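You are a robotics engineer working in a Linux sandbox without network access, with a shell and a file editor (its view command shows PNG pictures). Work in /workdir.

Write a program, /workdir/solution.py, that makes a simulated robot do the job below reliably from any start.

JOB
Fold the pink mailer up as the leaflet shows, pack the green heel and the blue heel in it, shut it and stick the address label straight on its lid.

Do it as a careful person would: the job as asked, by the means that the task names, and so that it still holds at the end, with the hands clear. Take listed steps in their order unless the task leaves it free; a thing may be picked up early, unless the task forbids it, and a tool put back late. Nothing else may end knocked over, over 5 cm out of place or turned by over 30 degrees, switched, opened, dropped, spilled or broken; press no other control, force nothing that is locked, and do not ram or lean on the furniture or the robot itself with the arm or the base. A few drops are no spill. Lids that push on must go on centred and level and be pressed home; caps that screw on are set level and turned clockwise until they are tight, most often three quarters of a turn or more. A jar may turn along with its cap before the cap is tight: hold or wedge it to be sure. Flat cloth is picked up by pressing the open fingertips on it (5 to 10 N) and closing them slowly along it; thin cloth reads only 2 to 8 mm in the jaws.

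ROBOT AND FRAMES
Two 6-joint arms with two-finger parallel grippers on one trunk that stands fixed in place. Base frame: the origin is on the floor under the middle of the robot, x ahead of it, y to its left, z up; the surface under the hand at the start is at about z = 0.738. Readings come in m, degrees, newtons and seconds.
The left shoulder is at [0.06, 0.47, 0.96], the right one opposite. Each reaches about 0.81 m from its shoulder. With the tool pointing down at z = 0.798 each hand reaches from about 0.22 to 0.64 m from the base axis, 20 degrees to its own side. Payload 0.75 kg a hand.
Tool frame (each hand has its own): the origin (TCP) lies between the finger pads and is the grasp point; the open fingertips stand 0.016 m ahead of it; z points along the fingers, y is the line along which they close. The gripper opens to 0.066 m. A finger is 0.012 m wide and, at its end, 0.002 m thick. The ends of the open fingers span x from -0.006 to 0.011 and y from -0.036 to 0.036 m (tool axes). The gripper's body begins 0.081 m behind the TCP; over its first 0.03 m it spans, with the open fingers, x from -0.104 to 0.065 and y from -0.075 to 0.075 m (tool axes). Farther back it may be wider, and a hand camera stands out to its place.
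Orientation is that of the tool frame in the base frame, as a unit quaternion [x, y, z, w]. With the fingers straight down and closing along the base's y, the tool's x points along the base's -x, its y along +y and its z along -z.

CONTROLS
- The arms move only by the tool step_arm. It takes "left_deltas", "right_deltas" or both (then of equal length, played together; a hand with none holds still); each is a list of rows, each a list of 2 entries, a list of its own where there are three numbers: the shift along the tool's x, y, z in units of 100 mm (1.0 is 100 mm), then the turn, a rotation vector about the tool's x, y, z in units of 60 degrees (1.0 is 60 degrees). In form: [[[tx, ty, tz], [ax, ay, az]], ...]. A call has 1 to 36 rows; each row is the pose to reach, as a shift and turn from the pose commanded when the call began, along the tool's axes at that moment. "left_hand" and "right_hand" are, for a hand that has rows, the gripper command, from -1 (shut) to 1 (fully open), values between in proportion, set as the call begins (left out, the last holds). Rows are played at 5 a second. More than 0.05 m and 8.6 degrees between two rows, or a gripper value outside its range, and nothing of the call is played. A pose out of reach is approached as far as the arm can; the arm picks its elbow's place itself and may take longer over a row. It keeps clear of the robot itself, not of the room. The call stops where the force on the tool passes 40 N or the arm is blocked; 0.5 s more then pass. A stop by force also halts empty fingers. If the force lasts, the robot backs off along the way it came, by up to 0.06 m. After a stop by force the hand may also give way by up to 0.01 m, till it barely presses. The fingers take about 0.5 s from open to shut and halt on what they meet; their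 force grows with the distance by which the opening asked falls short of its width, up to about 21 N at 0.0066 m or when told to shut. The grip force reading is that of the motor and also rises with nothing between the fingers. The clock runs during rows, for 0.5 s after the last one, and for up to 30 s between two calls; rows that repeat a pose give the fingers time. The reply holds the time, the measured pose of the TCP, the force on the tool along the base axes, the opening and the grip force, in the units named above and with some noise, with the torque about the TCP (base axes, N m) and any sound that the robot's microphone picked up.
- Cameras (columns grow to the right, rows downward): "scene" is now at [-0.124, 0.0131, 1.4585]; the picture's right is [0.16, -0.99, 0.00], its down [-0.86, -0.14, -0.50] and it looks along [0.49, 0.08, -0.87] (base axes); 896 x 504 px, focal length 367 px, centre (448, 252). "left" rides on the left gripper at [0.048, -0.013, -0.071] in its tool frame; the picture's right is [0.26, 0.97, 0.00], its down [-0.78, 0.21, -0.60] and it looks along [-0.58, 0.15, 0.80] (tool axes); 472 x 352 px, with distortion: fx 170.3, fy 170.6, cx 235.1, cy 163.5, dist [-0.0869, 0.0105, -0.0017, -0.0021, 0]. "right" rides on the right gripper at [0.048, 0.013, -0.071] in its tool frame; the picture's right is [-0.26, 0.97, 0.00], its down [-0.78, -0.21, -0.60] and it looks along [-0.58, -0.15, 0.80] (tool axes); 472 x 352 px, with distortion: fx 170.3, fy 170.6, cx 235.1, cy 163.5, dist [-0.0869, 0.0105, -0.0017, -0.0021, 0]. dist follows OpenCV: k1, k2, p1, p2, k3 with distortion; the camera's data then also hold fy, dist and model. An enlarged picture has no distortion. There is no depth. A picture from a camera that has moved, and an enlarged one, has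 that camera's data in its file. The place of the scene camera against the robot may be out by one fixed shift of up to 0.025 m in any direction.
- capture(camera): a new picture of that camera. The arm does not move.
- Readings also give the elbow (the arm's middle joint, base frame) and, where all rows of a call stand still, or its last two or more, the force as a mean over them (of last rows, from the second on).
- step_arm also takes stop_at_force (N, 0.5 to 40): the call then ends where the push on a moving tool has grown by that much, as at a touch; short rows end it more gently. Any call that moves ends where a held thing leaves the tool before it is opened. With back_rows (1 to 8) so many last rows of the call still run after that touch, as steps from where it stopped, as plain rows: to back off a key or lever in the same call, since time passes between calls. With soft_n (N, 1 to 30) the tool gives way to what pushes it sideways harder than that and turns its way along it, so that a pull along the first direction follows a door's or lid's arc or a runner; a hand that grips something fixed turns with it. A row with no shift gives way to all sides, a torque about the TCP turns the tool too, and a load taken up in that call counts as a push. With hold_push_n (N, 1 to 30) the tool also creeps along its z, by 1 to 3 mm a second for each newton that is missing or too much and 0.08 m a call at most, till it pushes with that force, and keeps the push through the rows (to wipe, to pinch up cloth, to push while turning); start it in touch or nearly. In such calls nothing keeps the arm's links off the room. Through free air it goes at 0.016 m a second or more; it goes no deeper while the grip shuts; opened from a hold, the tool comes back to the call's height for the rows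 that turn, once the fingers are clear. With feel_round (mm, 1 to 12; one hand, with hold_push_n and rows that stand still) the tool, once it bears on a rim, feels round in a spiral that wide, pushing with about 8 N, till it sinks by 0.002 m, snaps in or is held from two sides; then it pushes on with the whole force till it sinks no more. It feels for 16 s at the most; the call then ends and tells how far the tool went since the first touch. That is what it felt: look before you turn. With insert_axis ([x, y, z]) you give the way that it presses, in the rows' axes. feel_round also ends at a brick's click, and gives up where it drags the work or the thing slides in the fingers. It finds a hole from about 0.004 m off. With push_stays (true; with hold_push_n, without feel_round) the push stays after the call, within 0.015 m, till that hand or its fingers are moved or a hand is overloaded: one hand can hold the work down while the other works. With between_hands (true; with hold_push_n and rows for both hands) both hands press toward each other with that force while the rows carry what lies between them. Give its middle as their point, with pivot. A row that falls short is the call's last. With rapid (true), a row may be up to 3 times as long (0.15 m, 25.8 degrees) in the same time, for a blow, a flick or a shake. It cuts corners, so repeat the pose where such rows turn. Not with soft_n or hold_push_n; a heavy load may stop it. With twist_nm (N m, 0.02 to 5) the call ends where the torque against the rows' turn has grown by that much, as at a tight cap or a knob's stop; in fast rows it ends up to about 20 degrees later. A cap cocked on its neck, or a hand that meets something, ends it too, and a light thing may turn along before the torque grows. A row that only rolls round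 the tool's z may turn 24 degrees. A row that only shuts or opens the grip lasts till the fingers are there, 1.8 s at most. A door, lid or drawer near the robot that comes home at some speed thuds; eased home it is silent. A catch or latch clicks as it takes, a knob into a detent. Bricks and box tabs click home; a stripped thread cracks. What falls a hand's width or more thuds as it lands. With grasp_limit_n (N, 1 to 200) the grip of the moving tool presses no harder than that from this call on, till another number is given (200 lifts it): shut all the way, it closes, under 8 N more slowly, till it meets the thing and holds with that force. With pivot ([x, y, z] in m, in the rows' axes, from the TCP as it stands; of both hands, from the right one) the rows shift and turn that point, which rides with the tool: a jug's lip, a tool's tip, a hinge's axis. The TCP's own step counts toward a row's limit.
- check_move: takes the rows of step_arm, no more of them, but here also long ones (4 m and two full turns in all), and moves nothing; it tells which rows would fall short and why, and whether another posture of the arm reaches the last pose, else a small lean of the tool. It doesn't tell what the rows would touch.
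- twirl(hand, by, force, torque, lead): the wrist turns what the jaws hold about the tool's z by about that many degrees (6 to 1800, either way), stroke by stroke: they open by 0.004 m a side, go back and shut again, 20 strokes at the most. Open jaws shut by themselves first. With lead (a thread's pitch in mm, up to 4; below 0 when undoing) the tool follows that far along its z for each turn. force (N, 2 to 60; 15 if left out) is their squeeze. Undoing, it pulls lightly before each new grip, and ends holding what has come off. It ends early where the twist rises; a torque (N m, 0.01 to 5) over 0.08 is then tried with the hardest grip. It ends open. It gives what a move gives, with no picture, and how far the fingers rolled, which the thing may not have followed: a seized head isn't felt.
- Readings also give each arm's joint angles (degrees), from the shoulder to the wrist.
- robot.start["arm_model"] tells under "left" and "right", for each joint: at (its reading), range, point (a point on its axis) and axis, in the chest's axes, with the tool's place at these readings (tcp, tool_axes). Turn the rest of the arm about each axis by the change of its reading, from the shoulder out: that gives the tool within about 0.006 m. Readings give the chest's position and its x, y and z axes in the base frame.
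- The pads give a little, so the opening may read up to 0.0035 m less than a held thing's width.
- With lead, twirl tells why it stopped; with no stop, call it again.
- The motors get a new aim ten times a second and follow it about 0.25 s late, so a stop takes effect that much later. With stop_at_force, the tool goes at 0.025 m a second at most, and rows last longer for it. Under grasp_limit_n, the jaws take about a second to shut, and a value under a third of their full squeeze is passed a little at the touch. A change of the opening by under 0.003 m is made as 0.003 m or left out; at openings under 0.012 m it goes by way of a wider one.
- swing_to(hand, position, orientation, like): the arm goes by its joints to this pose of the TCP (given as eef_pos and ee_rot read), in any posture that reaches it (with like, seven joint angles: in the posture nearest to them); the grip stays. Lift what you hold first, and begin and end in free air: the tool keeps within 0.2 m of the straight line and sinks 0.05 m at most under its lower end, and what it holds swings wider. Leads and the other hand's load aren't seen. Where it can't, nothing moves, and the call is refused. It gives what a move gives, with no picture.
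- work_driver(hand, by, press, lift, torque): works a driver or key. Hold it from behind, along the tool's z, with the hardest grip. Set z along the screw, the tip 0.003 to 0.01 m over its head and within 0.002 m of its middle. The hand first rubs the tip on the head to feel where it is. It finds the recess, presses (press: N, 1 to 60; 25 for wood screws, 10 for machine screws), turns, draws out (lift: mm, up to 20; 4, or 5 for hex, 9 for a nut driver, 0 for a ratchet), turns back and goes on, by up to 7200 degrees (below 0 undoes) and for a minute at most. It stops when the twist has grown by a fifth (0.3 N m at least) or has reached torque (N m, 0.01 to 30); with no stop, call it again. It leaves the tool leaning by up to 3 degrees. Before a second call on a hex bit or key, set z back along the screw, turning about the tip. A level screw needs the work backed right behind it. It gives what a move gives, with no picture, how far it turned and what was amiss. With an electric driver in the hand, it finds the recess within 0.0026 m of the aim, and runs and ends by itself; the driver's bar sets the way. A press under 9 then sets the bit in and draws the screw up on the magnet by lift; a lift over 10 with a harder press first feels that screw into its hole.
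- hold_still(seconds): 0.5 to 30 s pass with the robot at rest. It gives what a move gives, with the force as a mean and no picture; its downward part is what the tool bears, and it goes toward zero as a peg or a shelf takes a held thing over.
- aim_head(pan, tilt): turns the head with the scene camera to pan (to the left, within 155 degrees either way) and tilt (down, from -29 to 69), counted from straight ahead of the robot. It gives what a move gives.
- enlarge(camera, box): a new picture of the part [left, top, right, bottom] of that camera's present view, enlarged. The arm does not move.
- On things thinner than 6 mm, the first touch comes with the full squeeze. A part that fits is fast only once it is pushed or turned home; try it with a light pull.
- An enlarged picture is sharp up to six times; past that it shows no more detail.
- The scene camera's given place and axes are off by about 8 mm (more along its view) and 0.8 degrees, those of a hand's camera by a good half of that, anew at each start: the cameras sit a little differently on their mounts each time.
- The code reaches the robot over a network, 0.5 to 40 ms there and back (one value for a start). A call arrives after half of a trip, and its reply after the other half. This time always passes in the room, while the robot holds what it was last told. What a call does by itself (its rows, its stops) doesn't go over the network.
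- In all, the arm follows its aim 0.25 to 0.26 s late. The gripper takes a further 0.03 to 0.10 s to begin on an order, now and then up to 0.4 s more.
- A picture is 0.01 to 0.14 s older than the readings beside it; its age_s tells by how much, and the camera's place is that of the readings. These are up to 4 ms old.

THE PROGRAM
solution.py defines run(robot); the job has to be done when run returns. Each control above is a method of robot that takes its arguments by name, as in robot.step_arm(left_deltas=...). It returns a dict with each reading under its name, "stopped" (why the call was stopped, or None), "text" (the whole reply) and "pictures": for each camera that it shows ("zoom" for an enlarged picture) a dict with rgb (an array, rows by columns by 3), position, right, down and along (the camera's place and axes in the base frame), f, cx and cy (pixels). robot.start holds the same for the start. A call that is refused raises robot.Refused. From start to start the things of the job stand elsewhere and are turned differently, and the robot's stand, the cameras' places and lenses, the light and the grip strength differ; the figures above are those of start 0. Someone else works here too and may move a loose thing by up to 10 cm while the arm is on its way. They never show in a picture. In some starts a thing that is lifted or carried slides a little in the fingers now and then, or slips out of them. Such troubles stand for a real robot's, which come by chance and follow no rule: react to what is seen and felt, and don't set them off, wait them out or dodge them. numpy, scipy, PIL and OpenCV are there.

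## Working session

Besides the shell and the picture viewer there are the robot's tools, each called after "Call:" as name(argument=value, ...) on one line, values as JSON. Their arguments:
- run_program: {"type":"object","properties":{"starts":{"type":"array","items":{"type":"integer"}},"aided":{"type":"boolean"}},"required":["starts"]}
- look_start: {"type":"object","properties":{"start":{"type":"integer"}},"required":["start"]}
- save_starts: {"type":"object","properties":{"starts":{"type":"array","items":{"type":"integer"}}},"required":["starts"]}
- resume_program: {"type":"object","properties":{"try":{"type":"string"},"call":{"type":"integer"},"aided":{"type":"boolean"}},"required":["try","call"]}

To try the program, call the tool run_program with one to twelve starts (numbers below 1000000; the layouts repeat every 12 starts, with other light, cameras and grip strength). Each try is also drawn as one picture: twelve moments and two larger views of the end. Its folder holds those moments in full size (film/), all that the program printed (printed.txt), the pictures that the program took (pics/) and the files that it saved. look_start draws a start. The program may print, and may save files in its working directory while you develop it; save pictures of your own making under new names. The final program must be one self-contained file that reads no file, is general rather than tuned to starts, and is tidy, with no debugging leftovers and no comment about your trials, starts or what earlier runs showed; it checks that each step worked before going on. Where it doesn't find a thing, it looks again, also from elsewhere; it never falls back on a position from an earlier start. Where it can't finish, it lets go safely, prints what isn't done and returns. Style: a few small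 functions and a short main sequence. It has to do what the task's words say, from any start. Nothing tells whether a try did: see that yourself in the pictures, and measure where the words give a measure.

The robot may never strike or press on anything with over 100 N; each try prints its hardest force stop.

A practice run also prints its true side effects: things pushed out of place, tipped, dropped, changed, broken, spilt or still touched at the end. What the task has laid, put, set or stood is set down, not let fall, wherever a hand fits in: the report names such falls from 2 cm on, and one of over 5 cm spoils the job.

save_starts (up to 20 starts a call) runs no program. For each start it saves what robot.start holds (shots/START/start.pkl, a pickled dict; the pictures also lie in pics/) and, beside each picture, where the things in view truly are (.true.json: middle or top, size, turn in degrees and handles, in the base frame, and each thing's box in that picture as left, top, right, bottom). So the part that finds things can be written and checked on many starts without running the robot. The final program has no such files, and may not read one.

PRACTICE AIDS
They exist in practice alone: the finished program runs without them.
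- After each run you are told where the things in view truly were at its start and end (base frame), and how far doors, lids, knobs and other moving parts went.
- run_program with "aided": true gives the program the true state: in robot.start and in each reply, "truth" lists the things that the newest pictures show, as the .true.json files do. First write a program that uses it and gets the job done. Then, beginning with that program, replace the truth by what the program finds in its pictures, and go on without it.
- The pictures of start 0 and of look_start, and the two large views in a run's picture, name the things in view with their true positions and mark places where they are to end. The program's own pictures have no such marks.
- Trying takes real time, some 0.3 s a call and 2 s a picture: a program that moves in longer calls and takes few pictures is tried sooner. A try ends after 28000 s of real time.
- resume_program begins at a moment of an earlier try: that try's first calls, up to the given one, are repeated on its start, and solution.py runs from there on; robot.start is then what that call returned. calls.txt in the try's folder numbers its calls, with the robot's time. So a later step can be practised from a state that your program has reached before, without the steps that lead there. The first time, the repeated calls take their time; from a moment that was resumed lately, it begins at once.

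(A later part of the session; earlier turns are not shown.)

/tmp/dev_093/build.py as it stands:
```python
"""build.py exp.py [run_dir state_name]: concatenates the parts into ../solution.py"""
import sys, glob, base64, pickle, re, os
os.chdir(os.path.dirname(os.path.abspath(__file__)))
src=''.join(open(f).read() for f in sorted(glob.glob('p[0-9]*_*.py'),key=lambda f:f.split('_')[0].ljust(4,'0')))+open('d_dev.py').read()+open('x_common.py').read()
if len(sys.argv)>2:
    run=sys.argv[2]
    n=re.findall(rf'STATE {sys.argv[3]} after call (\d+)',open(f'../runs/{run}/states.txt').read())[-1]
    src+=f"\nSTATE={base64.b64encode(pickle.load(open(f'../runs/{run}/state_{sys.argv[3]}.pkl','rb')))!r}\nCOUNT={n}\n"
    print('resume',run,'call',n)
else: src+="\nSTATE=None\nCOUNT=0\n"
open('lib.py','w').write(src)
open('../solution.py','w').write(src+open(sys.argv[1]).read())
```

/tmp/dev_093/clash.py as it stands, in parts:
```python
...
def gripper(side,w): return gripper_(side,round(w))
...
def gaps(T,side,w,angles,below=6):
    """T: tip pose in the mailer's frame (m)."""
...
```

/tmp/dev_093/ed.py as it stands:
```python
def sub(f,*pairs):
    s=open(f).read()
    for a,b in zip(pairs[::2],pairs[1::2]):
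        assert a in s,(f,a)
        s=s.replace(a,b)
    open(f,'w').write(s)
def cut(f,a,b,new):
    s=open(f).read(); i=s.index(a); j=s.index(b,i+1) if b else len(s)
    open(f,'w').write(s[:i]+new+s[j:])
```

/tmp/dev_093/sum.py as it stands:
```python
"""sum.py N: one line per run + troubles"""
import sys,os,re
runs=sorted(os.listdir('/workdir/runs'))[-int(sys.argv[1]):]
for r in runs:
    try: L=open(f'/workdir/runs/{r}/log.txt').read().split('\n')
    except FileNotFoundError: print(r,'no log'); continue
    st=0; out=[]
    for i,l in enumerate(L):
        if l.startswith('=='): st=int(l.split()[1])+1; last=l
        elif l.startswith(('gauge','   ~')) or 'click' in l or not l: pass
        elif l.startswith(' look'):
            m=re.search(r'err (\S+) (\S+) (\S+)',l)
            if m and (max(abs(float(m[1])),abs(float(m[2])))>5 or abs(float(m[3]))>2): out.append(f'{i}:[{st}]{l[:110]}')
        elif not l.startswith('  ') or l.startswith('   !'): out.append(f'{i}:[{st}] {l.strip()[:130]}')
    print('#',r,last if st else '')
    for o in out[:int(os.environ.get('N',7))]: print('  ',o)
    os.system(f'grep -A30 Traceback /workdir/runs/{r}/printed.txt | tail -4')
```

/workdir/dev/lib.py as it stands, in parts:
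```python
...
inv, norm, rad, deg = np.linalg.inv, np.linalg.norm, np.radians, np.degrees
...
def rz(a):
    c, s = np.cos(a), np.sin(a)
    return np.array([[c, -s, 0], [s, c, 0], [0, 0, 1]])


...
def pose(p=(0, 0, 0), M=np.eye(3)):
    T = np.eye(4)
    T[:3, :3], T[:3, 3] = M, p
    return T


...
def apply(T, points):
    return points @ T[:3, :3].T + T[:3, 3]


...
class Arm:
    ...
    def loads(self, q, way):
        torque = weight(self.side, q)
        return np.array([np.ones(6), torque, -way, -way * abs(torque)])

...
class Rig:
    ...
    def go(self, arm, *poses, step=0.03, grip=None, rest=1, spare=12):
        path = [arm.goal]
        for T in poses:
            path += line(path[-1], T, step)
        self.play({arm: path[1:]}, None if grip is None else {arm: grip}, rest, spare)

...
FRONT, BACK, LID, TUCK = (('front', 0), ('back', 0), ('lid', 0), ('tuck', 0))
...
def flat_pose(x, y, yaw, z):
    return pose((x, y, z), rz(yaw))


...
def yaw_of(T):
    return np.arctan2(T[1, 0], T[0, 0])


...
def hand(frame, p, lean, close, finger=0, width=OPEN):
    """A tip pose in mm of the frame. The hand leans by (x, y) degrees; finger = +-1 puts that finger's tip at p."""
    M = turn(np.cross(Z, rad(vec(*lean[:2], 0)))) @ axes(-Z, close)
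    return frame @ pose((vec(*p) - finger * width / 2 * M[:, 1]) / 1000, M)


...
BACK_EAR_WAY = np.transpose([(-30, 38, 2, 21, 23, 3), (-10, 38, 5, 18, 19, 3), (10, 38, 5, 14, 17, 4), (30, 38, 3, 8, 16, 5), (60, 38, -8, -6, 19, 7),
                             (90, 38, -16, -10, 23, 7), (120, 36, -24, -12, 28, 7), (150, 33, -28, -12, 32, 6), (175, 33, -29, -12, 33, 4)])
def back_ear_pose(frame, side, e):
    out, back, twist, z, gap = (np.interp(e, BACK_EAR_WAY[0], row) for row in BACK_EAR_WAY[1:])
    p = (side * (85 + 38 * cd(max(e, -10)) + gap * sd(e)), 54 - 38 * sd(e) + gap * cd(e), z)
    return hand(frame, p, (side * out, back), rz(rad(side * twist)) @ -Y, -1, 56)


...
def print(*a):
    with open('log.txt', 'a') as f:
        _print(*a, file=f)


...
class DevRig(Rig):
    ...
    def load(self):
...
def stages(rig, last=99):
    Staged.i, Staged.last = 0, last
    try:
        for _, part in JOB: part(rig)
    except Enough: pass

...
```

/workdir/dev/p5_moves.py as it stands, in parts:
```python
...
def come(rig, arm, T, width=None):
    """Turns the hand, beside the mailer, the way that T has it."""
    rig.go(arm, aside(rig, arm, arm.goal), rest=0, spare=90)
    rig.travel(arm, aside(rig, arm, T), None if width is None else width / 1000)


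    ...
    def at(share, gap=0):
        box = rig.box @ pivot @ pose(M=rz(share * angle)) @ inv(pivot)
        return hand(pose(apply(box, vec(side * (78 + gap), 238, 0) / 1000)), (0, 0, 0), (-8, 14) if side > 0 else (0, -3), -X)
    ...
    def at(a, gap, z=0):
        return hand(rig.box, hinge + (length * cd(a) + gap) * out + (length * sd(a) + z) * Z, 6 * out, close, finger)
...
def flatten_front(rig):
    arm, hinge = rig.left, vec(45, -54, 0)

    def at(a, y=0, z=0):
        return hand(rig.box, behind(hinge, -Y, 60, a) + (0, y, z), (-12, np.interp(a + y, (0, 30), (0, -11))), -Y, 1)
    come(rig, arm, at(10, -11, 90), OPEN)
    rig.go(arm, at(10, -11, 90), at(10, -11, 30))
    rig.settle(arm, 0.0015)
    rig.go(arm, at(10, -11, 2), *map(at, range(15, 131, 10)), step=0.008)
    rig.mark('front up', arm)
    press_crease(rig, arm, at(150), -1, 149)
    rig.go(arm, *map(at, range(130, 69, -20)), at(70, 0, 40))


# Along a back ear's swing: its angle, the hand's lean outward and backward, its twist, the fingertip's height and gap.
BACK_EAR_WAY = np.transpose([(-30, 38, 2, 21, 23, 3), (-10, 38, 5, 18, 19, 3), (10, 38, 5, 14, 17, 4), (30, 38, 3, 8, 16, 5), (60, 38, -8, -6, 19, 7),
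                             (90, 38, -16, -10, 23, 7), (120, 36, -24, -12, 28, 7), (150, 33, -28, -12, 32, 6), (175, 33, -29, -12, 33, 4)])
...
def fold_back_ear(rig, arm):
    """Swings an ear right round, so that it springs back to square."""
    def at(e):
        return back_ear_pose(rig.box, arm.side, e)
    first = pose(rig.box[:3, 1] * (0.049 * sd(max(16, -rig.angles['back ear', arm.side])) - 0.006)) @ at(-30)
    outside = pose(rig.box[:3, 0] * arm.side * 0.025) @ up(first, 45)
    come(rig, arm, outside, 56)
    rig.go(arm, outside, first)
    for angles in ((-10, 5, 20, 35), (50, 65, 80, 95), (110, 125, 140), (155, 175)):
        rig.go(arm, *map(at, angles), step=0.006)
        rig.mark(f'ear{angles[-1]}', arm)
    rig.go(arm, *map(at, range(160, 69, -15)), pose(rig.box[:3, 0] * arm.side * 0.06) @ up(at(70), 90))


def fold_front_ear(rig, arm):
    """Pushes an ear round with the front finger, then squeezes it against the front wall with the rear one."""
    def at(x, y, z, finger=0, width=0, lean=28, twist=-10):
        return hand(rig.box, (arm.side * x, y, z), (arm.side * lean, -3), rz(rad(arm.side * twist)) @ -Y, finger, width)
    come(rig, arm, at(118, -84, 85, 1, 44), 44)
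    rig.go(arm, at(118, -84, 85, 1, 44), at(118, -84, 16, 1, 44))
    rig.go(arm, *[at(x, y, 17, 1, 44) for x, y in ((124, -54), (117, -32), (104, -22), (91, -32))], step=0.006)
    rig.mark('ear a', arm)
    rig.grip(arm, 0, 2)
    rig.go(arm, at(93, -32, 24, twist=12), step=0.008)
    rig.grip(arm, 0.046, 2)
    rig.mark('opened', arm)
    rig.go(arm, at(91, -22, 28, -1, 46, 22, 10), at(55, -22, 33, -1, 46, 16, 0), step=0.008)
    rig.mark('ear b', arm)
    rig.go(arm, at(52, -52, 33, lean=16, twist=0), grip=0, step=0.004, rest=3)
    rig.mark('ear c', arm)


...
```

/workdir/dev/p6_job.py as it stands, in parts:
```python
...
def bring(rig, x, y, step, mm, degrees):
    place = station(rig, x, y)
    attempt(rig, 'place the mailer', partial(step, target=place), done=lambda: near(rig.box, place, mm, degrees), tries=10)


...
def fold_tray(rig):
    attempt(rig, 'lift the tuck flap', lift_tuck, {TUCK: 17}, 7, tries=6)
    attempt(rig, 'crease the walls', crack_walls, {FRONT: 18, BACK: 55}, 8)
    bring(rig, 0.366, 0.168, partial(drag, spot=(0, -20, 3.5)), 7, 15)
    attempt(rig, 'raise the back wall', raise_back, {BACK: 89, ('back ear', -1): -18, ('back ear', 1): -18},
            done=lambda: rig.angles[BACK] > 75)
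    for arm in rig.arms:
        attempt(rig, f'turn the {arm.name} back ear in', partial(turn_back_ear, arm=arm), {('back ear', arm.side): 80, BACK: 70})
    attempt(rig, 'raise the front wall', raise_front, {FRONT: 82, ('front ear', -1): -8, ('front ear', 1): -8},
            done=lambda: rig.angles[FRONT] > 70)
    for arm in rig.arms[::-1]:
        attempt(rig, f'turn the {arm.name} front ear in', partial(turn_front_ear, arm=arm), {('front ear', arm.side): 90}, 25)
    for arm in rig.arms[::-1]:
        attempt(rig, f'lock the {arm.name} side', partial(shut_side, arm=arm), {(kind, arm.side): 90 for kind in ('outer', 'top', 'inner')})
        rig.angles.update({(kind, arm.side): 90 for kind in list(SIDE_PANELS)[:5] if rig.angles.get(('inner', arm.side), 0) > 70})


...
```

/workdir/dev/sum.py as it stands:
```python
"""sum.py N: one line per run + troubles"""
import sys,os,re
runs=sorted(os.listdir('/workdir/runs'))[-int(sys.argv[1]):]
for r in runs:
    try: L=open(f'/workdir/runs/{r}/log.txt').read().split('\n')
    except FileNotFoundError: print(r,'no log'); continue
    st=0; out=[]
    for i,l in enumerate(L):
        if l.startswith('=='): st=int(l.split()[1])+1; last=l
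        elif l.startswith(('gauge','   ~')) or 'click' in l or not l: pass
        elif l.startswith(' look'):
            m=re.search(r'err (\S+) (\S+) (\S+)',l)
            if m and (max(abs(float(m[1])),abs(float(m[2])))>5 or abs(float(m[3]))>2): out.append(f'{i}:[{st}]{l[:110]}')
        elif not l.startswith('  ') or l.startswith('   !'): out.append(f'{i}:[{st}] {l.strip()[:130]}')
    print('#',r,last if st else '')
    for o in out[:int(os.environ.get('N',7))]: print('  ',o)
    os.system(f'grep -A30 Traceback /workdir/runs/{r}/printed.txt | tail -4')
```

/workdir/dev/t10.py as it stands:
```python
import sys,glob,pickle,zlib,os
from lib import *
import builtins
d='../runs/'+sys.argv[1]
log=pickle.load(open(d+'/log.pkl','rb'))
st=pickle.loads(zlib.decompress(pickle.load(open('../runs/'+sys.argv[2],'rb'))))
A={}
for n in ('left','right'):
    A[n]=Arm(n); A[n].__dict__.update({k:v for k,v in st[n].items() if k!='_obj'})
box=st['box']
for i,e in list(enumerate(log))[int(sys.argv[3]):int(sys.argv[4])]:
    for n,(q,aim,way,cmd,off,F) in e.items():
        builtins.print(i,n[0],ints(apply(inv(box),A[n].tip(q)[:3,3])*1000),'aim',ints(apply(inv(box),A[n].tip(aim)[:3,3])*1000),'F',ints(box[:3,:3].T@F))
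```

```bash
cd /workdir/dev; python3 sum.py 6; sed -n '/== 9 /,$p' ../runs/109_start53/log.txt | cut -c1-200; for d in ../runs/109*; do grep -A1 "pressed[0-9]" $d/log.txt | cut -c1-120 | paste - - ; done
```

```text
# 109_start48 == 20 stick the label on ok, call 613, t 1108
   50:[5] AGAIN x 2 crease the walls
   104:[13] ! stopped in row 4 (right hand): the held thing left the tool; the commanded pose is now the measured one
# 109_start49 == 20 stick the label on ok, call 640, t 1164
   55:[5] AGAIN x 2 crease the walls
# 109_start50 == 20 stick the label on ok, call 625, t 1121
   47:[5] AGAIN x 2 crease the walls
   66:[9] ! stopped in row 7 (right hand): the force on the tool passed its limit at 42 N (the readings are from after the stop); the comman
   67:[9] Trouble: stopped in row 7 (right hand): the force on the tool passed its limit at 42 N (the readings are from after the stop); the
   73:[9] ! right hand out of reach, approached as far as the arm can: row 7 (row 7: the arm can't take that pose from this posture; short b
   74:[9] Trouble: a pose was out of reach
   76:[9] AGAIN x 2 turn the right back ear in
# 109_start51 == 20 stick the label on ok, call 670, t 1220
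   57:[5] AGAIN x 2 crease the walls
# 109_start52 == 20 stick the label on ok, call 617, t 1119
   53:[5] AGAIN x 2 crease the walls
# 109_start53 == 12 turn the left front ear in ok, call 372, t 647
   54:[5] AGAIN x 2 crease the walls
   99:[13] Trouble: the left fingers came up empty
   102:[13] Trouble: the left fingers came up empty
   105:[13] Trouble: the left fingers came up empty
   107:[13] FAILED could not lock the right side
== 9 turn the right back ear in ok, call 302, t 517
   ~ box moved -0.8 5.7 -1.3 call 316 l(45,2,47)
  front up | l (45,2,47) m(1,-4,-2) F(-6,-8,2) w66.0 g0.0 | F117 B70 lbe81 rbe81 | off 0.1 6.0 -1.3
  pressed27 149.3 | l (41,18,31) m(-3,-3,-3) F(-4,-12,18) w66.0 g0.4 | F146 B70 lfe-18 lbe81 rfe-18 rbe81 | off 0.2 9.9 -2.4
 look s29 1s cover 0.99 moved -3.0 11.0 -2.3 err -0.7 0.2 -0.0 F74 lfe-4 rfe-5
== 10 raise the front wall ok, call 322, t 558
  ear a | r (94,-7,17) m(0,3,1) F(9,-4,2) w43.7 g0.1 | F77 lfe-4 lbe81 rfe95 rbe83 | off 0.8 -0.2 0.0
  opened | r (94,-33,17) m(1,-1,-7) F(-5,3,-4) w45.6 g0.2 | F68 lfe-4 lbe81 rbe81 | off 0.9 -0.2 -0.1 t1
  ear b | r (53,-41,33) m(-1,4,2) F(13,-3,1) w45.6 g0.1 | F57 B70 lfe-3 lbe81 rfe166 rbe81 | off -0.3 -2.6 -0.9
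  ear c | r (51,-48,33) m(-1,4,0) F(-2,1,1) w0.0 g23.5 | F60 B70 lfe-3 lbe81 rfe150 rbe81 | off -0.3 -2.6 -0.9
 look s30 0s cover 0.99 moved -0.5 -0.0 -0.5 err -0.9 0.2 0.0 rfe90
== 11 turn the right front ear in ok, call 345, t 600
   ~ box moved 3.1 13.4 -3.4 call 361 l(-124,-65,12)
   ~ box moved 9.2 41.6 -11.4 call 362 l(-94,-9,16)
  ear a | l (-94,-9,16) m(1,2,0) F(0,5,-3) w44.2 g0.5 | F33 lfe-3 lbe81 rbe81 | off 15.2 54.1 -14.9
   ~ box moved -2.4 -19.7 5.1 call 364 l(-91,-18,38)
  opened | l (-90,-15,38) m(3,17,14) F(0,1,0) w46.6 g0.2 | F57 lfe-3 lbe81 rbe81 | off 7.1 34.2 -9.4
  ear b | l (-53,-44,31) m(1,1,-1) F(-1,-2,1) w46.6 g0.0 | F54 lfe-4 lbe81 rbe81 | off 7.2 34.3 -9.4
   ~ box moved -2.0 -14.5 4.0 call 367 l(-50,-41,44)
  ear c | l (-50,-41,44) m(2,11,11) F(0,9,6) w4.1 g30.2 | F75 B71 lfe-4 lbe81 rbe81 | off 2.9 20.3 -5.4
 look s31 0s cover 0.99 moved 1.0 20.0 -5.5 err -0.7 -1.2 0.1 lfe90/-4
== 12 turn the left front ear in ok, call 372, t 647
  pinch | l (-39,-52,31) m(1,0,-2) F(-1,0,2) w0.0 g22.3 | F52 B71 lfe-4 lbe81 | off 0.7 1.1 -0.1
Trouble: the left fingers came up empty
 look s32 1s cover 1.00 moved -1.0 -2.0 -0.7 err -1.6 -3.2 -0.6 lfe90/-4 ro8/0 rt-14/-0 ri8/0
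  pinch | l (-41,-53,31) m(-1,-1,-2) F(0,-1,1) w0.0 g23.6 | F50 B71 lfe-4 lbe81 | off 1.6 3.1 0.6
Trouble: the left fingers came up empty
 look s33 1s cover 1.00 moved 0.0 0.0 -0.0 err -1.6 -3.2 -0.6 lfe90/-4 ro8/0 rt-14/-0 ri8/0
  pinch | l (-41,-53,30) m(-1,-1,-3) F(-1,-2,2) w0.0 g23.7 | F49 B71 lfe-4 lbe81 | off 1.6 3.1 0.6
Trouble: the left fingers came up empty
 look s34 0s cover 1.00 moved 0.0 0.0 -0.0 err -1.6 -3.2 -0.6 lfe90/-4 ro8/0 rt-14/-0 ri8/0
FAILED could not lock the right side
  failed s35 | l (-188,-83,152) m(0,-1,2) F(1,5,-2) w0.0 g23.3 | r (201,6,147) m(0,0,0) F(-6,2,-2) w66.0 g0.1 | lfe-4 rbe81 | off 1.6 3.2 0.6
  pressed42 153.0 | l (0,11,23) m(0,1,-1) F(1,12,18) w0.0 g23.0 | F16 B154 lbe-47 rbe-47 | off 0.4 -0.9 0.5	 look s21 1s cover 0.99 moved -0.5 -1.0 0.5 err -0.4 -0.4 0.2 B88 lbe-20 rbe-19
--	  pressed33 149.5 | l (42,19,31) m(-3,-2,-3) F(-2,-11,17) w66.0 g0.5 | F149 B69 lfe-27 lbe83 rfe-27 rbe80 | off -0.5 6.1
 look s24 0s cover 0.99 moved -1.0 5.0 -1.0 err -0.2 0.4 -0.2 F78 lfe-8 rfe-8 rbe92/80	
  pressed45 152.4 | l (-2,12,24) m(-2,2,-1) F(1,11,20) w0.0 g21.8 | F20 B154 lbe-47 rbe-47 | off -0.3 -2.1 0.1	 look s26 0s cover 1.00 moved -3.0 -1.0 0.5 err 0.0 0.2 -0.0 B89 lbe-20 rbe-21
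--	  pressed31 149.1 | l (44,21,33) m(0,0,-1) F(-4,-11,19) w65.9 g1.7 | F148 B68 lfe-26 lbe83 rfe-26 rbe81 | off 0.1 7.4 -2
 look s29 1s cover 0.99 moved -1.0 7.5 -2.0 err 0.0 -0.3 -0.0 F78 lfe-8 rfe-8	
  pressed55 151.8 | l (0,8,26) m(0,-2,2) F(3,13,13) w0.0 g26.1 | F25 B152 lbe-39 rbe-39 | off 1.0 -4.5 0.2	 look s20 1s cover 0.98 moved -0.5 -4.5 0.7 err -1.2 0.4 0.3 B90 lbe-16 rbe-18
--	  pressed30 149.8 | l (42,18,31) m(-3,-3,-3) F(-1,-11,15) w66.0 g1.2 | F147 B71 lfe-24 lbe82 rfe-24 rbe83 | off 1.6 9.8 
 look s24 1s cover 0.98 moved -0.5 9.0 -2.3 err -2.1 0.1 0.6 F80 lfe-5 rfe-8	
  pressed46 151.1 | l (1,11,25) m(1,1,1) F(1,10,17) w0.0 g15.6 | F24 B152 lbe-38 rbe-38 | off -0.1 -3.6 0.8	 look s27 1s cover 0.96 moved -1.0 -3.0 0.8 err 0.1 0.3 0.1 B88 lbe-16 rbe-13
--	  pressed31 149.1 | l (42,18,31) m(-3,-3,-3) F(-5,-13,21) w66.0 g0.2 | F149 B68 lfe-27 lbe82 rfe-27 rbe80 | off 0.2 5.3 
 look s30 1s cover 0.96 moved 0.0 5.5 -1.5 err 0.2 0.5 -0.1 F78 lfe-8 rfe-8	
  pressed40 151.2 | l (1,11,25) m(1,1,0) F(3,13,18) w0.0 g24.9 | F24 B152 lbe-39 rbe-39 | off -0.5 -1.2 0.0	 look s26 1s cover 1.00 moved -1.0 -1.0 0.2 err -0.4 1.3 -0.1 B88 lbe-14 rbe-16
--	  pressed33 149.7 | l (43,20,32) m(-2,-1,-2) F(-4,-12,20) w66.0 g1.0 | F150 B68 lfe-32 lbe82 rfe-32 rbe81 | off 0.9 2.4 
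 look s29 1s cover 0.99 moved 0.0 3.5 -1.0 err 0.1 0.9 -0.3 F80 lfe-12 rfe-11	
  pressed53 151.2 | l (-1,9,26) m(-1,-1,2) F(-1,11,14) w0.0 g23.6 | F22 B151 lbe-38 rbe-38 | off 0.2 -3.6 0.4	 look s26 0s cover 1.00 moved -2.5 -3.0 0.3 err -0.9 -0.3 -0.0 B88 lbe-14 rbe-14
--	  pressed27 149.3 | l (41,18,31) m(-3,-3,-3) F(-4,-12,18) w66.0 g0.4 | F146 B70 lfe-18 lbe81 rfe-18 rbe81 | off 0.2 9.9 
 look s29 1s cover 0.99 moved -3.0 11.0 -2.3 err -0.7 0.2 -0.0 F74 lfe-4 rfe-5	
```

```bash
cd /workdir/dev; for d in ../runs/095_start4[0-7] ../runs/108* ../runs/109*; do grep -E "ear [abc] |opened" $d/log.txt | awk -F'|' '{split($2,a," "); f="F90"; n=split($3,b," "); for(i=1;i<=n;i++) if (b[i] ~ /^F/) f=b[i]; printf "%s %s;", f, ($1 ~ /ear c/ ? a[5] " ||" : "")}'; echo; done; sed -n '/== 8 /,/== 9 /p' ../runs/109_start50/log.txt | cut -c1-220
```

```text
F86 ;F86 ;F80 ;F90 w6.6 ||;F86 ;F86 ;F81 ;F85 w7.0 ||;
F85 ;F84 ;F78 ;F90 w7.1 ||;F86 ;F84 ;F78 ;F87 w6.8 ||;
F83 ;F73 ;F69 ;F65 ;F60 ;F63 w0.0 ||;F84 ;F81 ;F78 ;F90 w6.6 ||;
F85 ;F84 ;F81 ;F90 w6.9 ||;F84 ;F83 ;F78 ;F87 w7.0 ||;
F86 ;F84 ;F78 ;F90 w6.6 ||;F86 ;F84 ;F78 ;F90 w6.8 ||;
F85 ;F84 ;F77 ;F90 w7.0 ||;F84 ;F84 ;F78 ;F86 w7.0 ||;
F84 ;F83 ;F78 ;F90 w7.6 ||;F85 ;F84 ;F78 ;F90 w6.8 ||;
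F84 ;F84 ;F77 ;F90 w7.1 ||;F84 ;F84 ;F78 ;F87 w7.1 ||;
F79 ;F77 ;F76 ;F90 w6.7 ||;F78 ;F78 ;F76 ;F90 w6.9 ||;
F83 ;F83 ;F77 ;F90 w7.0 ||;F84 ;F82 ;F78 ;F87 w7.0 ||;
F82 ;F81 ;F77 ;F90 w6.5 ||;F82 ;F82 ;F76 ;F86 w6.9 ||;
F83 ;F82 ;F77 ;F90 w7.1 ||;F84 ;F82 ;F77 ;F86 w6.8 ||;
F84 ;F82 ;F76 ;F87 w7.0 ||;F82 ;F81 ;F76 ;F90 w6.8 ||;
F84 ;F84 ;F78 ;F90 w6.8 ||;F85 ;F84 ;F78 ;F90 w6.6 ||;
F77 ;F68 ;F57 ;F60 w0.0 ||;F33 ;F57 ;F54 ;F75 w4.1 ||;
== 8 turn the left back ear in ok, call 250, t 431
   ! stopped in row 7 (right hand): the force on the tool passed its limit at 42 N (the readings are from after the stop); the commanded pose is now the me
Trouble: stopped in row 7 (right hand): the force on the tool passed its limit at 42 N (the readings are from after the stop); the commanded pose is now the measured one
 look s22 0s cover 0.98 moved -1.0 -0.5 0.0 err -3.3 -0.1 0.6 B90 rbe-16
  ear35 | r (124,11,13) m(3,2,-3) F(-5,5,-4) w56.1 g0.6 | lbe82 rbe28 rt5 | off 2.6 0.1 -0.6
  ear95 | r (83,-11,20) m(1,0,1) F(7,-2,3) w55.9 g0.0 | lbe82 rbe94 ro-5 rt5 | off 3.3 0.1 -0.6 t1
  ear140 | r (50,-1,24) m(-1,-1,2) F(7,-2,2) w55.9 g0.0 | F25 B77 lbe82 rbe136 ro-5 rt5 | off 3.1 0.1 -0.6 t1
  ear175 | r (36,21,26) m(-3,-1,3) F(7,-3,2) w55.8 g0.1 | F25 B71 lbe82 rbe162 ro-5 | off 3.1 0.1 -0.6 t1
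   ! right hand out of reach, approached as far as the arm can: row 7 (row 7: the arm can't take that pose from this posture; short by 0.009 m and 3.0 degr
Trouble: a pose was out of reach
 look s23 0s cover 0.99 moved -0.5 -1.0 0.3 err -1.5 -0.3 0.5 B72 rbe80
AGAIN x 2 turn the right back ear in
== 9 turn the right back ear in ok, call 296, t 511
```

```bash
cd /workdir/dev; cat ../runs/109_start50/states.txt | sed -n 8,10p; n=$(head -250 ../runs/109_start50/calls.txt | grep -c step_arm); python3 t10.py 109_start50 109_start50/state_9.pkl $n $((n+22)); cat dry.py | head -90
```

```text
STATE 8 after call 228
STATE 9 after call 250
STATE 10 after call 296
201 l (-200,-14,151) aim (-199,-16,150) F (0,-3,-2)
202 l (-200,-1,151) aim (-201,-3,150) F (0,-5,0)
203 l (-167,0,12) aim (-168,0,11) F (1,2,2)
204 l (-169,1,11) aim (-169,0,10) F (1,3,2)
205 l (-168,-1,10) aim (-168,-1,10) F (0,3,-1)
206 l (-167,0,11) aim (-168,0,11) F (0,-1,-4)
207 l (-169,2,11) aim (-169,0,10) F (1,1,-2)
208 l (-171,-1,5) aim (-169,0,4) F (-3,-6,20)
209 l (-171,-1,5) aim (-169,0,4) F (-2,-3,24)
210 l (-171,-1,5) aim (-169,0,4) F (0,-3,26)
211 l (-171,-1,5) aim (-169,0,4) F (0,-3,28)
212 r (201,1,147) aim (202,1,150) F (-6,3,-2)
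213 r (198,43,150) aim (194,77,150) F (4,-4,1)
214 r (193,79,152) aim (194,77,150) F (4,-3,1)
215 r (166,149,109) aim (165,147,106) F (5,-4,1)
216 r (165,111,123) aim (165,110,127) F (-7,6,-1)
217 r (192,79,146) aim (194,77,150) F (-5,6,-1)
218 r (196,62,147) aim (195,62,150) F (-5,5,-2)
219 r (131,63,40) aim (129,58,18) F (-10,5,2)
220 l (-201,-1,155) aim (-201,-2,150) F (1,0,-4)
221 r (197,71,160) aim (195,67,150) F (-5,4,-3)
222 l (-201,0,156) aim (-202,-2,150) F (0,0,-4)
"""dry.py [dx dy dyaw]: runs solution.py on a kinematic stand-in, to catch reach, clearance and coding errors."""
import sys, os, pickle, inspect, numpy as np, importlib.util
sys.path.insert(0,'/workdir/dev'); import clash
os.makedirs('/tmp/dry',exist_ok=True); os.chdir('/tmp/dry'); os.system('rm -f /tmp/dry/*')
spec=importlib.util.spec_from_file_location('sol','/workdir/solution.py'); S=importlib.util.module_from_spec(spec); sys.modules['sol']=S; spec.loader.exec_module(S)
OFF=[float(a) for a in sys.argv[1:4]] or [0,0,0]
worst={}
FEED=[S.inv(S.flat_pose(x,y,S.rad(a),0)) for x,y,a in [(0.539, -0.195, -77.0), (0.425, -0.22, -77.0), (0.418, -0.128, -87.0), (0.428, -0.192, -121.0), (0.427, -0.138, -90.0), (0.353, -0.206, -87.0), (0.41, -0.137, -108.0), (0.493, -0.153, -60.0), (0.438, -0.143, -79.0)]]
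def stack(): 
    f=inspect.currentframe(); out=[]
    while f: out.append(f.f_code.co_name); f=f.f_back
    return [n for n in out if n not in ('stack','check','run','play','go','<module>','stages','attempt','press','hold','<lambda>')]
class Fake:
    Refused=KeyboardInterrupt
    start=pickle.load(open('/workdir/shots/3/start.pkl','rb'))
    rows=0
    def attach(self,rig): self.rig=rig
    def reply(self):
        r={'stopped':None,'text':''}
        for a in self.rig.arms:
            T=S.fk(a.side,a.aim); n=a.name
            r.update({n+'_eef_pos':T[:3,3],n+'_ee_rot':S.Rotation.from_matrix(T[:3,:3]).as_quat(),n+'_joint angles':np.insert(S.deg(a.aim),2,0),n+'_width':a.width,n+'_ft_force':-a.push*1.5,n+'_grip_force':getattr(a,'fg',0)})
        return r
    def check(self,routes,grips):
        rig=self.rig; st=stack(); free=bool({'come','leave','travel'}&set(st))
        def note(a,what,g):
            k=(rig.stage,'<'.join(st[:3]),a.name[0],what); worst[k]=min(worst.get(k,(99,'')),(g,S.ints(S.apply(S.inv(rig.box),T[:3,3])*1000)))
        def pts(a,i):
            r=routes.get(a,[a.aim]); T=a.tip(r[min(i,len(r)-1)]); w=1000*(grips or {}).get(a,a.width)
            return T,w,np.vstack([P[::3] for P in clash.gripper(a.side,w).values()])@T[:3,:3].T+T[:3,3]*1000
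        from scipy.spatial import cKDTree
        for a,r in routes.items():
            for i in range(len(r)):
                if i and i<len(r)-1 and abs(r[i]-last).max()<.03: continue
                last=r[i]; T,w,P=pts(a,i); z=rig.box[2,3]*1000
                note(a,'plate',np.hypot(np.maximum(P[:,0]-175,0),np.maximum(P[:,2]-833,0)).min()-15)
                if 'peel_label' not in st: note(a,'feeder',min(np.max([*(abs(S.apply(F,P/1000)[:,:2]*1000-(0,48))-60).T,P[:,2]-z-77],0).min() for F in FEED))
                note(a,'leaflet',np.max([560+.68*(P[:,2]-z)-P[:,0],P[:,2]-z-260],0).min())
                note(a,'hand',cKDTree(P).query(pts(rig.other(a),i)[2],distance_upper_bound=40)[0].min()-15)
                if free and ('leave' not in st or T[2,3]*1000-z>95):
                    for s in clash.gaps(S.inv(rig.box)@T,a.side,w,rig.angles,10).split('; '):
                        if s and 'floor' not in s: note(a,s.split()[0],float(s.split()[1].split('@')[0]))
    def step_arm(self,**k):
        for a in self.rig.arms:
            if a.name+'_hand' in k:
                w=(k[a.name+'_hand']+1)*.033; st=stack()
                a.width=max(w,.045 if 'take_heel' in st else .05 if 'prise' in st else .0064 if 'fold_front_ear' in st else .009 if 'fold_side' in st else .0023 if 'pinch' in st else 0); a.fg=20*(w<a.width)
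        self.rows+=3+max(len(v) for n,v in k.items() if 'deltas' in n); return self.reply()
    def __getattr__(self,k): return lambda **kw: self.reply()
    def enlarge(self,**k): return {'pictures':{'zoom':self.start['pictures']['scene']},'text':''}
f=Fake()
S.heels_in=lambda view,colour,table:[S.flat_pose(*{'green':(.36,.5),'blue':(.52,.43)}[colour],.3,table)]
LAB=[(0.539, -0.195, -77.0), (0.425, -0.22, -77.0), (0.418, -0.128, -87.0), (0.428, -0.192, -121.0), (0.427, -0.138, -90.0), (0.445, -0.222, -82.0), (0.458, -0.162, -107.0), (0.353, -0.206, -87.0), (0.41, -0.137, -108.0), (0.488, -0.182, -100.0), (0.493, -0.153, -60.0), (0.438, -0.143, -79.0)][int(os.environ.get('LAB',11))]
S.labels_in=lambda view,z:iter([S.flat_pose(*LAB[:2],S.rad(LAB[2]),z)] if '<genexpr>' in stack() or f.rig.right.width>.001 or 'seek' in stack() else [])
S.packed=lambda *a:True
S.labelled=lambda rig:True
S.held_label=lambda v,p:p
def track(self,view,box,angles,doubtful):
    return (S.shifted(box,OFF) if abs(S.yaw_of(box)+np.pi/2)<1e-6 else box),angles|doubtful,1
S.DevRig.track=track
try: S.run(f)
finally:
    print('s',f.rows/5); os.system("grep -v '^  \\|^==%s' log.txt"%('' if os.environ.get('J') else '\\|^#'))
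    by={}
    for k,(g,at) in worst.items():
        if g<6: by.setdefault(k[:3],[]).append(f'{k[3]} {g:.0f}{at}')
    for k,v in by.items(): print(*k,*v)
```

```bash
cd /workdir/dev; sed -i "s/,'F',ints(box\[:3,:3\].T@F))/,'F',ints(box[:3,:3].T@F),*([ints(deg(q)),ints(deg(aim))] if len(sys.argv)>5 else []))/" t10.py; python3 t10.py 109_start50 109_start50/state_9.pkl 212 245 j | grep " r "; for s in 48 51 52; do n=$(head -$(grep "STATE 9 " ../runs/109_start$s/states.txt | cut -d' ' -f5) ../runs/109_start$s/calls.txt | grep -c step_arm); python3 t10.py 109_start$s 109_start$s/state_9.pkl $n $((n+19)) j | grep " r "; done; sed -n 251,280p ../runs/109_start50/calls.txt | grep -v "step_arm$"
```

```text
212 r (201,1,147) aim (202,1,150) F (-6,3,-2) (53,26,86,11,53,144) (53,25,86,11,53,144)
213 r (198,43,150) aim (194,77,150) F (4,-4,1) (47,28,84,22,48,-33) (43,29,83,29,46,-147)
214 r (193,79,152) aim (194,77,150) F (4,-3,1) (43,29,83,29,45,-147) (43,29,83,29,46,-147)
215 r (166,149,109) aim (165,147,106) F (5,-4,1) (40,46,61,28,52,-147) (40,47,61,28,51,-147)
216 r (165,111,123) aim (165,110,127) F (-7,6,-1) (43,40,70,28,49,-146) (43,40,70,27,49,-145)
217 r (192,79,146) aim (194,77,150) F (-5,6,-1) (43,30,82,28,46,-146) (43,29,83,28,46,-147)
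218 r (196,62,147) aim (195,62,150) F (-5,5,-2) (42,28,89,40,42,-88) (42,27,89,40,42,-88)
219 r (131,63,40) aim (129,58,18) F (-10,5,2) (47,46,78,47,32,-93) (48,49,77,48,32,-94)
221 r (197,71,160) aim (195,67,150) F (-5,4,-3) (41,27,89,41,41,-89) (42,28,90,42,41,-90)
233 r (197,70,159) aim (195,67,150) F (-4,4,-2) (41,27,89,41,42,-89) (42,28,90,42,41,-90)
234 r (194,61,157) aim (194,60,150) F (2,-3,-2) (43,27,89,39,42,-87) (43,27,89,40,42,-87)
235 r (122,64,39) aim (128,56,18) F (12,-6,22) (48,48,77,47,32,-92) (48,49,77,48,31,-93)
236 r (123,10,13) aim (121,8,15) F (-5,5,-4) (53,46,85,52,25,-79) (53,46,85,52,25,-79)
237 r (82,-12,20) aim (81,-12,19) F (7,-2,3) (63,46,85,4,7,-15) (63,47,85,2,7,-13)
238 r (49,-2,24) aim (51,-1,22) F (7,-2,2) (68,52,72,-47,19,36) (68,52,72,-47,19,37)
239 r (35,20,26) aim (38,21,23) F (7,-3,2) (67,56,64,-42,23,29) (67,56,64,-44,23,31)
240 r (92,-9,16) aim (159,-7,108) F (-4,0,-4) (63,46,87,-9,6,-3) (57,26,101,31,15,-47)
242 r (199,-11,171) aim (201,-12,150) F (-6,2,-3) (58,13,111,11,12,-26) (58,15,111,9,13,-25)
243 r (199,-11,172) aim (201,-12,150) F (-5,2,-2) (57,13,111,12,12,-28) (58,15,111,11,13,-27)
244 r (197,3,151) aim (199,2,150) F (5,-4,-1) (53,26,85,11,54,144) (53,26,85,11,53,144)
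207 r (201,1,147) aim (200,0,150) F (-6,5,0) (50,29,81,15,57,135) (50,29,81,15,57,135)
208 r (200,34,149) aim (199,62,150) F (4,-4,1) (45,31,80,25,53,-44) (41,32,80,32,50,-154)
209 r (198,64,154) aim (199,62,150) F (4,-4,1) (41,32,80,32,50,-154) (41,32,80,32,50,-154)
210 r (166,146,107) aim (165,147,106) F (7,-10,0) (38,54,47,29,61,-151) (38,55,46,30,61,-151)
211 r (166,109,123) aim (165,110,127) F (-7,9,-2) (41,46,59,30,57,-151) (41,46,59,30,57,-150)
212 r (199,63,149) aim (199,62,150) F (-6,6,-1) (41,32,79,32,51,-154) (41,32,80,32,50,-154)
213 r (199,60,149) aim (199,60,150) F (-5,4,0) (39,32,82,42,49,-94) (39,32,82,42,49,-94)
214 r (129,61,18) aim (129,59,18) F (6,-5,2) (45,54,68,47,40,-97) (45,54,69,47,39,-97)
215 r (123,11,13) aim (122,9,15) F (-6,8,-3) (50,50,79,52,32,-84) (50,49,79,52,32,-84)
216 r (82,-9,20) aim (82,-11,19) F (7,-3,2) (60,48,83,27,9,-43) (60,48,83,28,8,-44)
260 r (201,0,149) aim (200,-1,150) F (-5,4,0) (50,28,81,15,57,136) (50,28,81,15,57,136)
261 r (205,27,143) aim (201,56,150) F (3,-3,0) (45,29,82,26,53,-43) (42,30,81,32,50,-153)
262 r (202,54,146) aim (201,56,150) F (0,-2,2) (42,30,82,32,50,-153) (42,30,81,32,50,-153)
263 r (166,147,109) aim (165,147,106) F (6,-9,-1) (39,54,45,29,62,-149) (39,54,46,29,61,-149)
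264 r (165,108,123) aim (165,110,127) F (-6,9,-1) (41,45,59,30,57,-149) (41,45,59,30,57,-149)
265 r (200,56,149) aim (201,56,150) F (-5,6,-1) (42,30,81,32,50,-153) (42,30,81,32,50,-153)
266 r (201,56,148) aim (201,56,150) F (-1,1,1) (40,31,83,42,49,-92) (40,30,83,42,49,-92)
224 r (202,0,148) aim (201,-1,150) F (-5,5,-1) (49,31,77,12,60,130) (49,31,78,13,60,130)
225 r (205,24,145) aim (203,49,150) F (-1,0,2) (44,33,78,23,56,-48) (41,33,78,30,53,-158)
226 r (203,49,147) aim (203,49,150) F (0,0,2) (41,33,78,29,53,-157) (41,33,78,30,53,-158)
227 r (164,148,108) aim (165,147,106) F (7,-11,1) (38,63,30,25,70,-150) (38,62,32,26,69,-151)
228 r (165,109,123) aim (165,110,127) F (-7,10,0) (40,52,49,26,63,-152) (40,51,50,27,63,-152)
229 r (201,50,148) aim (203,49,150) F (-6,7,-1) (41,34,77,29,54,-157) (41,33,78,30,53,-158)
230 r (203,49,148) aim (203,49,150) F (2,-3,1) (39,34,80,39,52,-96) (39,34,80,39,53,-96)
231 r (128,57,19) aim (129,57,18) F (6,-6,3) (45,56,64,42,44,-97) (45,56,64,42,44,-97)
232 r (123,12,14) aim (122,9,15) F (-4,6,-3) (49,51,75,46,37,-84) (49,51,75,47,36,-85)
272 476.5 s enlarge
274 478.5 s swing_to
```

```bash
cd /workdir/dev; python3 - <<'E'
from ed import *
sub('p5_moves.py',"at(150), -1, 149)","at(151), -1, 151)",
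"""    come(rig, arm, at(118, -84, 85, 1, 44), 44)
    rig.go(arm, at(118, -84, 85, 1, 44), at(118, -84, 16, 1, 44))
    rig.go(arm, *[at(x, y, 17, 1, 44) for x, y in ((124, -54), (117, -32), (104, -22), (91, -32))], step=0.006)
""","""    come(rig, arm, at(145, -92, 85, 1, 44), 44)
    rig.go(arm, at(145, -92, 85, 1, 44), at(122, -88, 16, 1, 44))
    rig.go(arm, *[at(*p, 1, 44) for p in ((124, -54, 17), (117, -32, 17), (104, -22, 20), (91, -32, 24))], step=0.006)
""","at(93, -32, 24, twist=12)","at(93, -32, 27, twist=12)")
E
cat > e6.py <<'E'

@guarded
def run(rig, L, R):
    print('box', rig.box[:3,3]*1000, deg(yaw_of(rig.box)))
    stages(rig, rig.stage+3)
E
python3 build.py e6.py 109_start50 9; python3 dry.py; cat clash.py | head -30; for d in ../runs/109* ../runs/095*; do python3 - $d <<'E'
import pickle,zlib,sys,numpy as np
o=[]
for k in (7,9,11):
    b=pickle.loads(zlib.decompress(pickle.load(open(sys.argv[1]+f'/state_{k}.pkl','rb'))))['box']; o+=[*(b[:2,3]*1000).round(), round(np.degrees(np.arctan2(b[1,0],b[0,0])))]
print(sys.argv[1][8:],*o)
E
done
```

```text
resume 109_start50 call 250
box [365.1 167.2 743.1] -95.0
s 161.4
9 fold_back_ear<turn_back_ear<tried r feeder -13(129,58,18)
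10 hold_side<raise_front<tried r feeder 4(168,0,5)
10 leave<tried<hands_off r feeder 4(168,0,5)
12 hold_side<turn_front_ear<tried r feeder 4(168,0,5)
12 leave<tried<hands_off r feeder 4(168,0,5)
"""Offline clearance of the gripper from the mailer's panels (mm)."""
from lib import *
from builtins import print
def boxpts(lo,hi,s=5):
    return np.stack(np.meshgrid(*[np.linspace(a,b,int((b-a)/s)+2) for a,b in zip(lo,hi)]),-1).reshape(-1,3)
import functools
def gripper(side,w): return gripper_(side,round(w))
@functools.cache
def gripper_(side,w):
    parts={}
    for f in (1,-1):
        P=[]
        for d in np.r_[0:62:2.,65:98:4]:
            h=4.8+min(d,60)*.364; a=w/2+d*.087; b=w/2+2+min(d,60)*.445
            P.append(boxpts((-h,a,-d),(h,b,-d),3))
        P.append(boxpts((-37,w/2+6,-97),(30,w/2+26,-78)))
        parts[f'f{f:+d}']=np.vstack(P)*(1,f,1)
    r=boxpts((-27,-75,-125),(20,75,-97)); r[:,0]=-3.5+(r[:,0]+3.5)*np.interp(abs(r[:,1]),(30,75),(1.42,.92))
    parts['rail']=r; parts['body']=boxpts((-34,-30,-230),(27,30,-125),8)
    parts['cam']=boxpts((39,side*14.5-11,-106),(62,side*14.5+11,-83))
    parts['block']=np.vstack([boxpts((-108,-22,-140),(-62,22,-105)),boxpts((-62,-10,-150),(-30,10,-125))])
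    return parts
def gaps(T,side,w,angles,below=6):
    """T: tip pose in the mailer's frame (m)."""
    out=[]; places=folded(angles)
    for pn,P in gripper(side,w).items():
        P=P@T[:3,:3].T+T[:3,3]*1000
        if P[:,2].min()<below+3: out.append(f'{pn}/floor {P[:,2].min()-3:.0f}')
        for name,(_,_,_,C) in PANELS.items():
            if apply(places[name],C)[:,2].max()<2: continue
109_start48 366.0 169.0 -91 365.0 170.0 -90 372.0 170.0 -92
109_start49 364.0 168.0 -89 365.0 173.0 -88 374.0 173.0 -90
109_start50 369.0 165.0 -96 365.0 167.0 -95 373.0 169.0 -97
109_start51 365.0 166.0 -90 362.0 167.0 -89 369.0 167.0 -90
109_start52 373.0 170.0 -87 371.0 172.0 -87 375.0 172.0 -88
109_start53 371.0 166.0 -92 369.0 168.0 -92 381.0 170.0 -94
095_start36 363.0 173.0 -91 362.0 175.0 -91 364.0 175.0 -92
095_start37 367.0 171.0 -90 365.0 174.0 -89 370.0 174.0 -90
095_start38 368.0 167.0 -90 366.0 168.0 -89 371.0 167.0 -90
095_start39 368.0 164.0 -90 365.0 166.0 -90 368.0 166.0 -90
095_start40 368.0 167.0 -90 367.0 169.0 -90 370.0 169.0 -90
095_start41 369.0 170.0 -91 368.0 172.0 -90 370.0 172.0 -92
095_start42 370.0 164.0 -96 368.0 166.0 -95 376.0 165.0 -98
095_start43 368.0 165.0 -91 367.0 167.0 -90 371.0 167.0 -92
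095_start44 368.0 164.0 -90 366.0 165.0 -89 370.0 165.0 -90
095_start45 363.0 168.0 -95 362.0 170.0 -94 366.0 171.0 -96
095_start46 367.0 167.0 -94 365.0 168.0 -94 373.0 168.0 -96
095_start47 362.0 167.0 -92 361.0 169.0 -91 365.0 169.0 -92
```

```bash
cd /workdir/dev; cat > t11.py <<'E'
from clash import *
FEED=[inv(flat_pose(x,y,rad(a),0)) for x,y,a in [(0.418, -0.128, -87.0), (0.427, -0.138, -90.0), (0.41, -0.137, -108.0), (0.493, -0.153, -60.0), (0.438, -0.143, -79.0)]]
def feeder(T,w,box):
    T=box@T; out={}
    for n,P in gripper(1,w).items():
        P=P@T[:3,:3].T+T[:3,3]*1000
        out[n]=min(np.max([*(abs(apply(F,P/1000)[:,:2]*1000-(0,48))-60).T,P[:,2]-77],0).min() for F in FEED)
    n=min(out,key=out.get); return f'{n} {out[n]:.0f}'
B1=flat_pose(.366,.165,rad(-96),0);B2=flat_pose(.366,.172,rad(-90),0)
def show(tag,T):
    print(tag,feeder(T,56,B1),feeder(T,56,B2),'|',*[gaps(T,1,56,{BACK:b,FRONT:22,TUCK:5,('back ear',1):90},12)+' |' for b in (80,90)])
for e in (-30,-10,10,30): show(e,back_ear_pose(np.eye(4),1,e))
for out,back,tw,z in [(38,2,21,23),(38,2,21,35),(32,2,21,30),(32,2,10,30),(30,-4,15,32),(28,2,21,34),(34,-6,15,34),(34,-6,5,34)]:
    show((out,back,tw,z),hand(np.eye(4),(121,83,z),(out,back),rz(rad(tw))@-Y,-1,56))
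E
python3 t11.py
```

```text
-30 cam -8 cam -7 | f+1/floor 6; f-1/wingr 10@z109 | f+1/floor 6; block/wingr 8@z146 |
-10 cam 3 cam -5 | f+1/floor 7; f-1/wingr 10@z105 | f+1/floor 7; block/wingr 9@z144 |
10 rail 11 cam -2 | f+1/floor 7; f-1/floor 11; f-1/wingr 10@z103 | f+1/floor 7; f-1/floor 11 |
30 rail 15 cam 16 | f+1/floor 8; f-1/floor 10 | f+1/floor 8; f-1/floor 10 |
(38, 2, 21, 23) cam -13 cam -8 | f+1/floor 6 | f+1/floor 6; block/wingr 7@z146 |
(38, 2, 21, 35) cam -9 cam -5 |  |  |
(32, 2, 21, 30) cam -4 cam -1 | f-1/wingr 4@z116 | block/wingr 7@z149 |
(32, 2, 10, 30) cam 0 cam 6 | f-1/wingr 10@z116; block/wingr 12@z151 | block/lid 12@z175; block/wingr 8@z150 |
(30, -4, 15, 32) cam 2 cam 6 | f-1/wingr -2@z118; rail/wingr 10@z134 | block/wingr 6@z150 |
(28, 2, 21, 34) cam -0 cam 7 | f-1/wingr 1@z124; rail/wingr 7@z137 | block/lid 12@z174; block/wingr 9@z153 |
(34, -6, 15, 34) cam 0 cam 0 | f-1/wingr 4@z121 | block/wingr 10@z151 |
(34, -6, 5, 34) cam 10 cam 7 | f-1/wingr 5@z119 | block/wingr 10@z152 |
```

```bash
cd /workdir/dev; cat > t12.py <<'E'
exec(open('t11.py').read().split('for e in (-30')[0])
import lib
for rows in ([(-30,33,0,8,30,3),(-10,34,2,8,21,3),(10,36,3,8,17,4)],[(-30,33,2,6,28,3),(-10,33,4,6,20,3),(10,35,4,6,17,4)]):
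    lib.BACK_EAR_WAY[:,:3]=np.transpose(rows)
    show('first',pose((0,.005,0))@back_ear_pose(np.eye(4),1,-30))
    show('outside',pose((.025,.005,.045))@back_ear_pose(np.eye(4),1,-30))
    for e in (-20,-10,0,10,20,30): show(e,back_ear_pose(np.eye(4),1,e))
E
python3 t12.py
```

```text
first cam 3 cam 4 | f-1/wingr 7@z116 | block/wingr 8@z150 |
outside f-1 30 cam 30 |  |  |
-20 cam 12 cam 4 | f-1/wingr 5@z111 | block/wingr 5@z146 |
-10 cam 17 cam 4 | f-1/wingr 5@z107 | block/wingr 2@z145 |
0 rail 17 cam 3 | f+1/floor 11; f-1/wingr 8@z105 | f+1/floor 11; block/wingr 5@z143 |
10 rail 15 cam 4 | f+1/floor 9; f-1/floor 11; f-1/wingr 9@z103 | f+1/floor 9; f-1/floor 11; block/wingr 11@z144 |
20 rail 14 cam 10 | f+1/floor 9; f-1/floor 11; f-1/wingr 10@z102 | f+1/floor 9; f-1/floor 11 |
30 rail 15 cam 16 | f+1/floor 8; f-1/floor 10 | f+1/floor 8; f-1/floor 10 |
first cam 3 cam 5 | f-1/wingr 11@z114; block/wingr 10@z150 | block/wingr 7@z149 |
outside f-1 28 cam 30 |  |  |
-20 cam 12 cam 5 | f-1/wingr 4@z110 | block/wingr 4@z146 |
-10 cam 16 cam 5 | f-1/wingr 5@z105 | block/wingr 0@z142 |
0 rail 18 cam 4 | f-1/wingr 7@z104 | block/wingr 1@z143 |
10 rail 17 cam 5 | f+1/floor 12; f-1/floor 11; f-1/wingr 9@z102 | f+1/floor 12; f-1/floor 11; block/wingr 6@z141 |
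20 rail 15 cam 10 | f+1/floor 10; f-1/floor 11; f-1/wingr 10@z102 | f+1/floor 10; f-1/floor 11 |
30 rail 15 cam 16 | f+1/floor 8; f-1/floor 10 | f+1/floor 8; f-1/floor 10 |
```

```bash
cd /workdir/dev; python3 - <<'E'
from ed import *
sub('p5_moves.py',"(-30, 38, 2, 21, 23, 3), (-10, 38, 5, 18, 19, 3), (10, 38, 5, 14, 17, 4)","(-30, 33, 0, 8, 29, 3), (-10, 35, 1, 10, 20, 3), (10, 36, 3, 9, 17, 4)",
"- 0.006)) @ at(-30)","- 0.008)) @ at(-30)")
sub('p6_job.py',"bring(rig, 0.366, 0.168,","bring(rig, 0.365, 0.173,","{('front ear', arm.side): 90}, 25)","{('front ear', arm.side): 90, FRONT: 80}, 25)")
E
cat > e6.py <<'E'

@guarded
def run(rig, L, R):
    import os
    x,y,a=map(float,os.environ['B'].split()); rig.box=flat_pose(x/1000,y/1000,rad(a),rig.box[2,3])
    stages(rig, 12)
E
python3 build.py e6.py 109_start52 7; for b in "371 180 -85" "359 168 -97" "359 178 -85" "371 168 -97"; do echo $b; B="$b" python3 dry.py 2>&1 | tail -12; done
```

```text
resume 109_start52 call 222
371 180 -85
Trouble: the right hand cannot reach [0.5 0.1 0.8] [  43.   65.   30.   26.   54. -149.]
s 202.2
7 hold_side<raise_back<tried r feeder 3(168,0,5)
7 leave<tried<hands_off r feeder 3(168,0,5)
8 hold_side<turn_back_ear<tried r feeder 3(168,0,5)
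8 leave<tried<hands_off r feeder 3(168,0,5)
10 hold_side<raise_front<tried r feeder 3(168,0,5)
10 leave<tried<hands_off r feeder 3(168,0,5)
12 hold_side<turn_front_ear<tried r feeder 3(168,0,5)
12 leave<tried<hands_off r feeder 3(168,0,5)
359 168 -97
s 220.6
10 flatten_front<raise_front<tried l plate 4(44,-72,11)
11 fold_front_ear<turn_front_ear<tried r plate 1(126,-66,15)
359 178 -85
Trouble: the right hand cannot reach [0.5 0.1 0.8] [  45.   65.   30.   26.   54. -148.]
s 202.2
7 hold_side<raise_back<tried r feeder 3(168,0,5)
7 leave<tried<hands_off r feeder 3(168,0,5)
8 hold_side<turn_back_ear<tried r feeder 3(168,0,5)
8 leave<tried<hands_off r feeder 3(168,0,5)
10 hold_side<raise_front<tried r feeder 3(168,0,5)
10 leave<tried<hands_off r feeder 3(168,0,5)
12 hold_side<turn_front_ear<tried r feeder 3(168,0,5)
12 leave<tried<hands_off r feeder 3(168,0,5)
371 168 -97
s 221.0
7 hold_side<raise_back<tried r feeder 4(168,0,5)
7 leave<tried<hands_off r feeder 4(168,0,5)
8 hold_side<turn_back_ear<tried r feeder 4(168,0,5)
8 leave<tried<hands_off r feeder 4(168,0,5)
9 fold_back_ear<turn_back_ear<tried r feeder 5(125,50,25)
10 hold_side<raise_front<tried r feeder 4(168,0,5)
10 leave<tried<hands_off r feeder 4(168,0,5)
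12 hold_side<turn_front_ear<tried r feeder 4(168,0,5)
12 leave<tried<hands_off r feeder 4(168,0,5)
```

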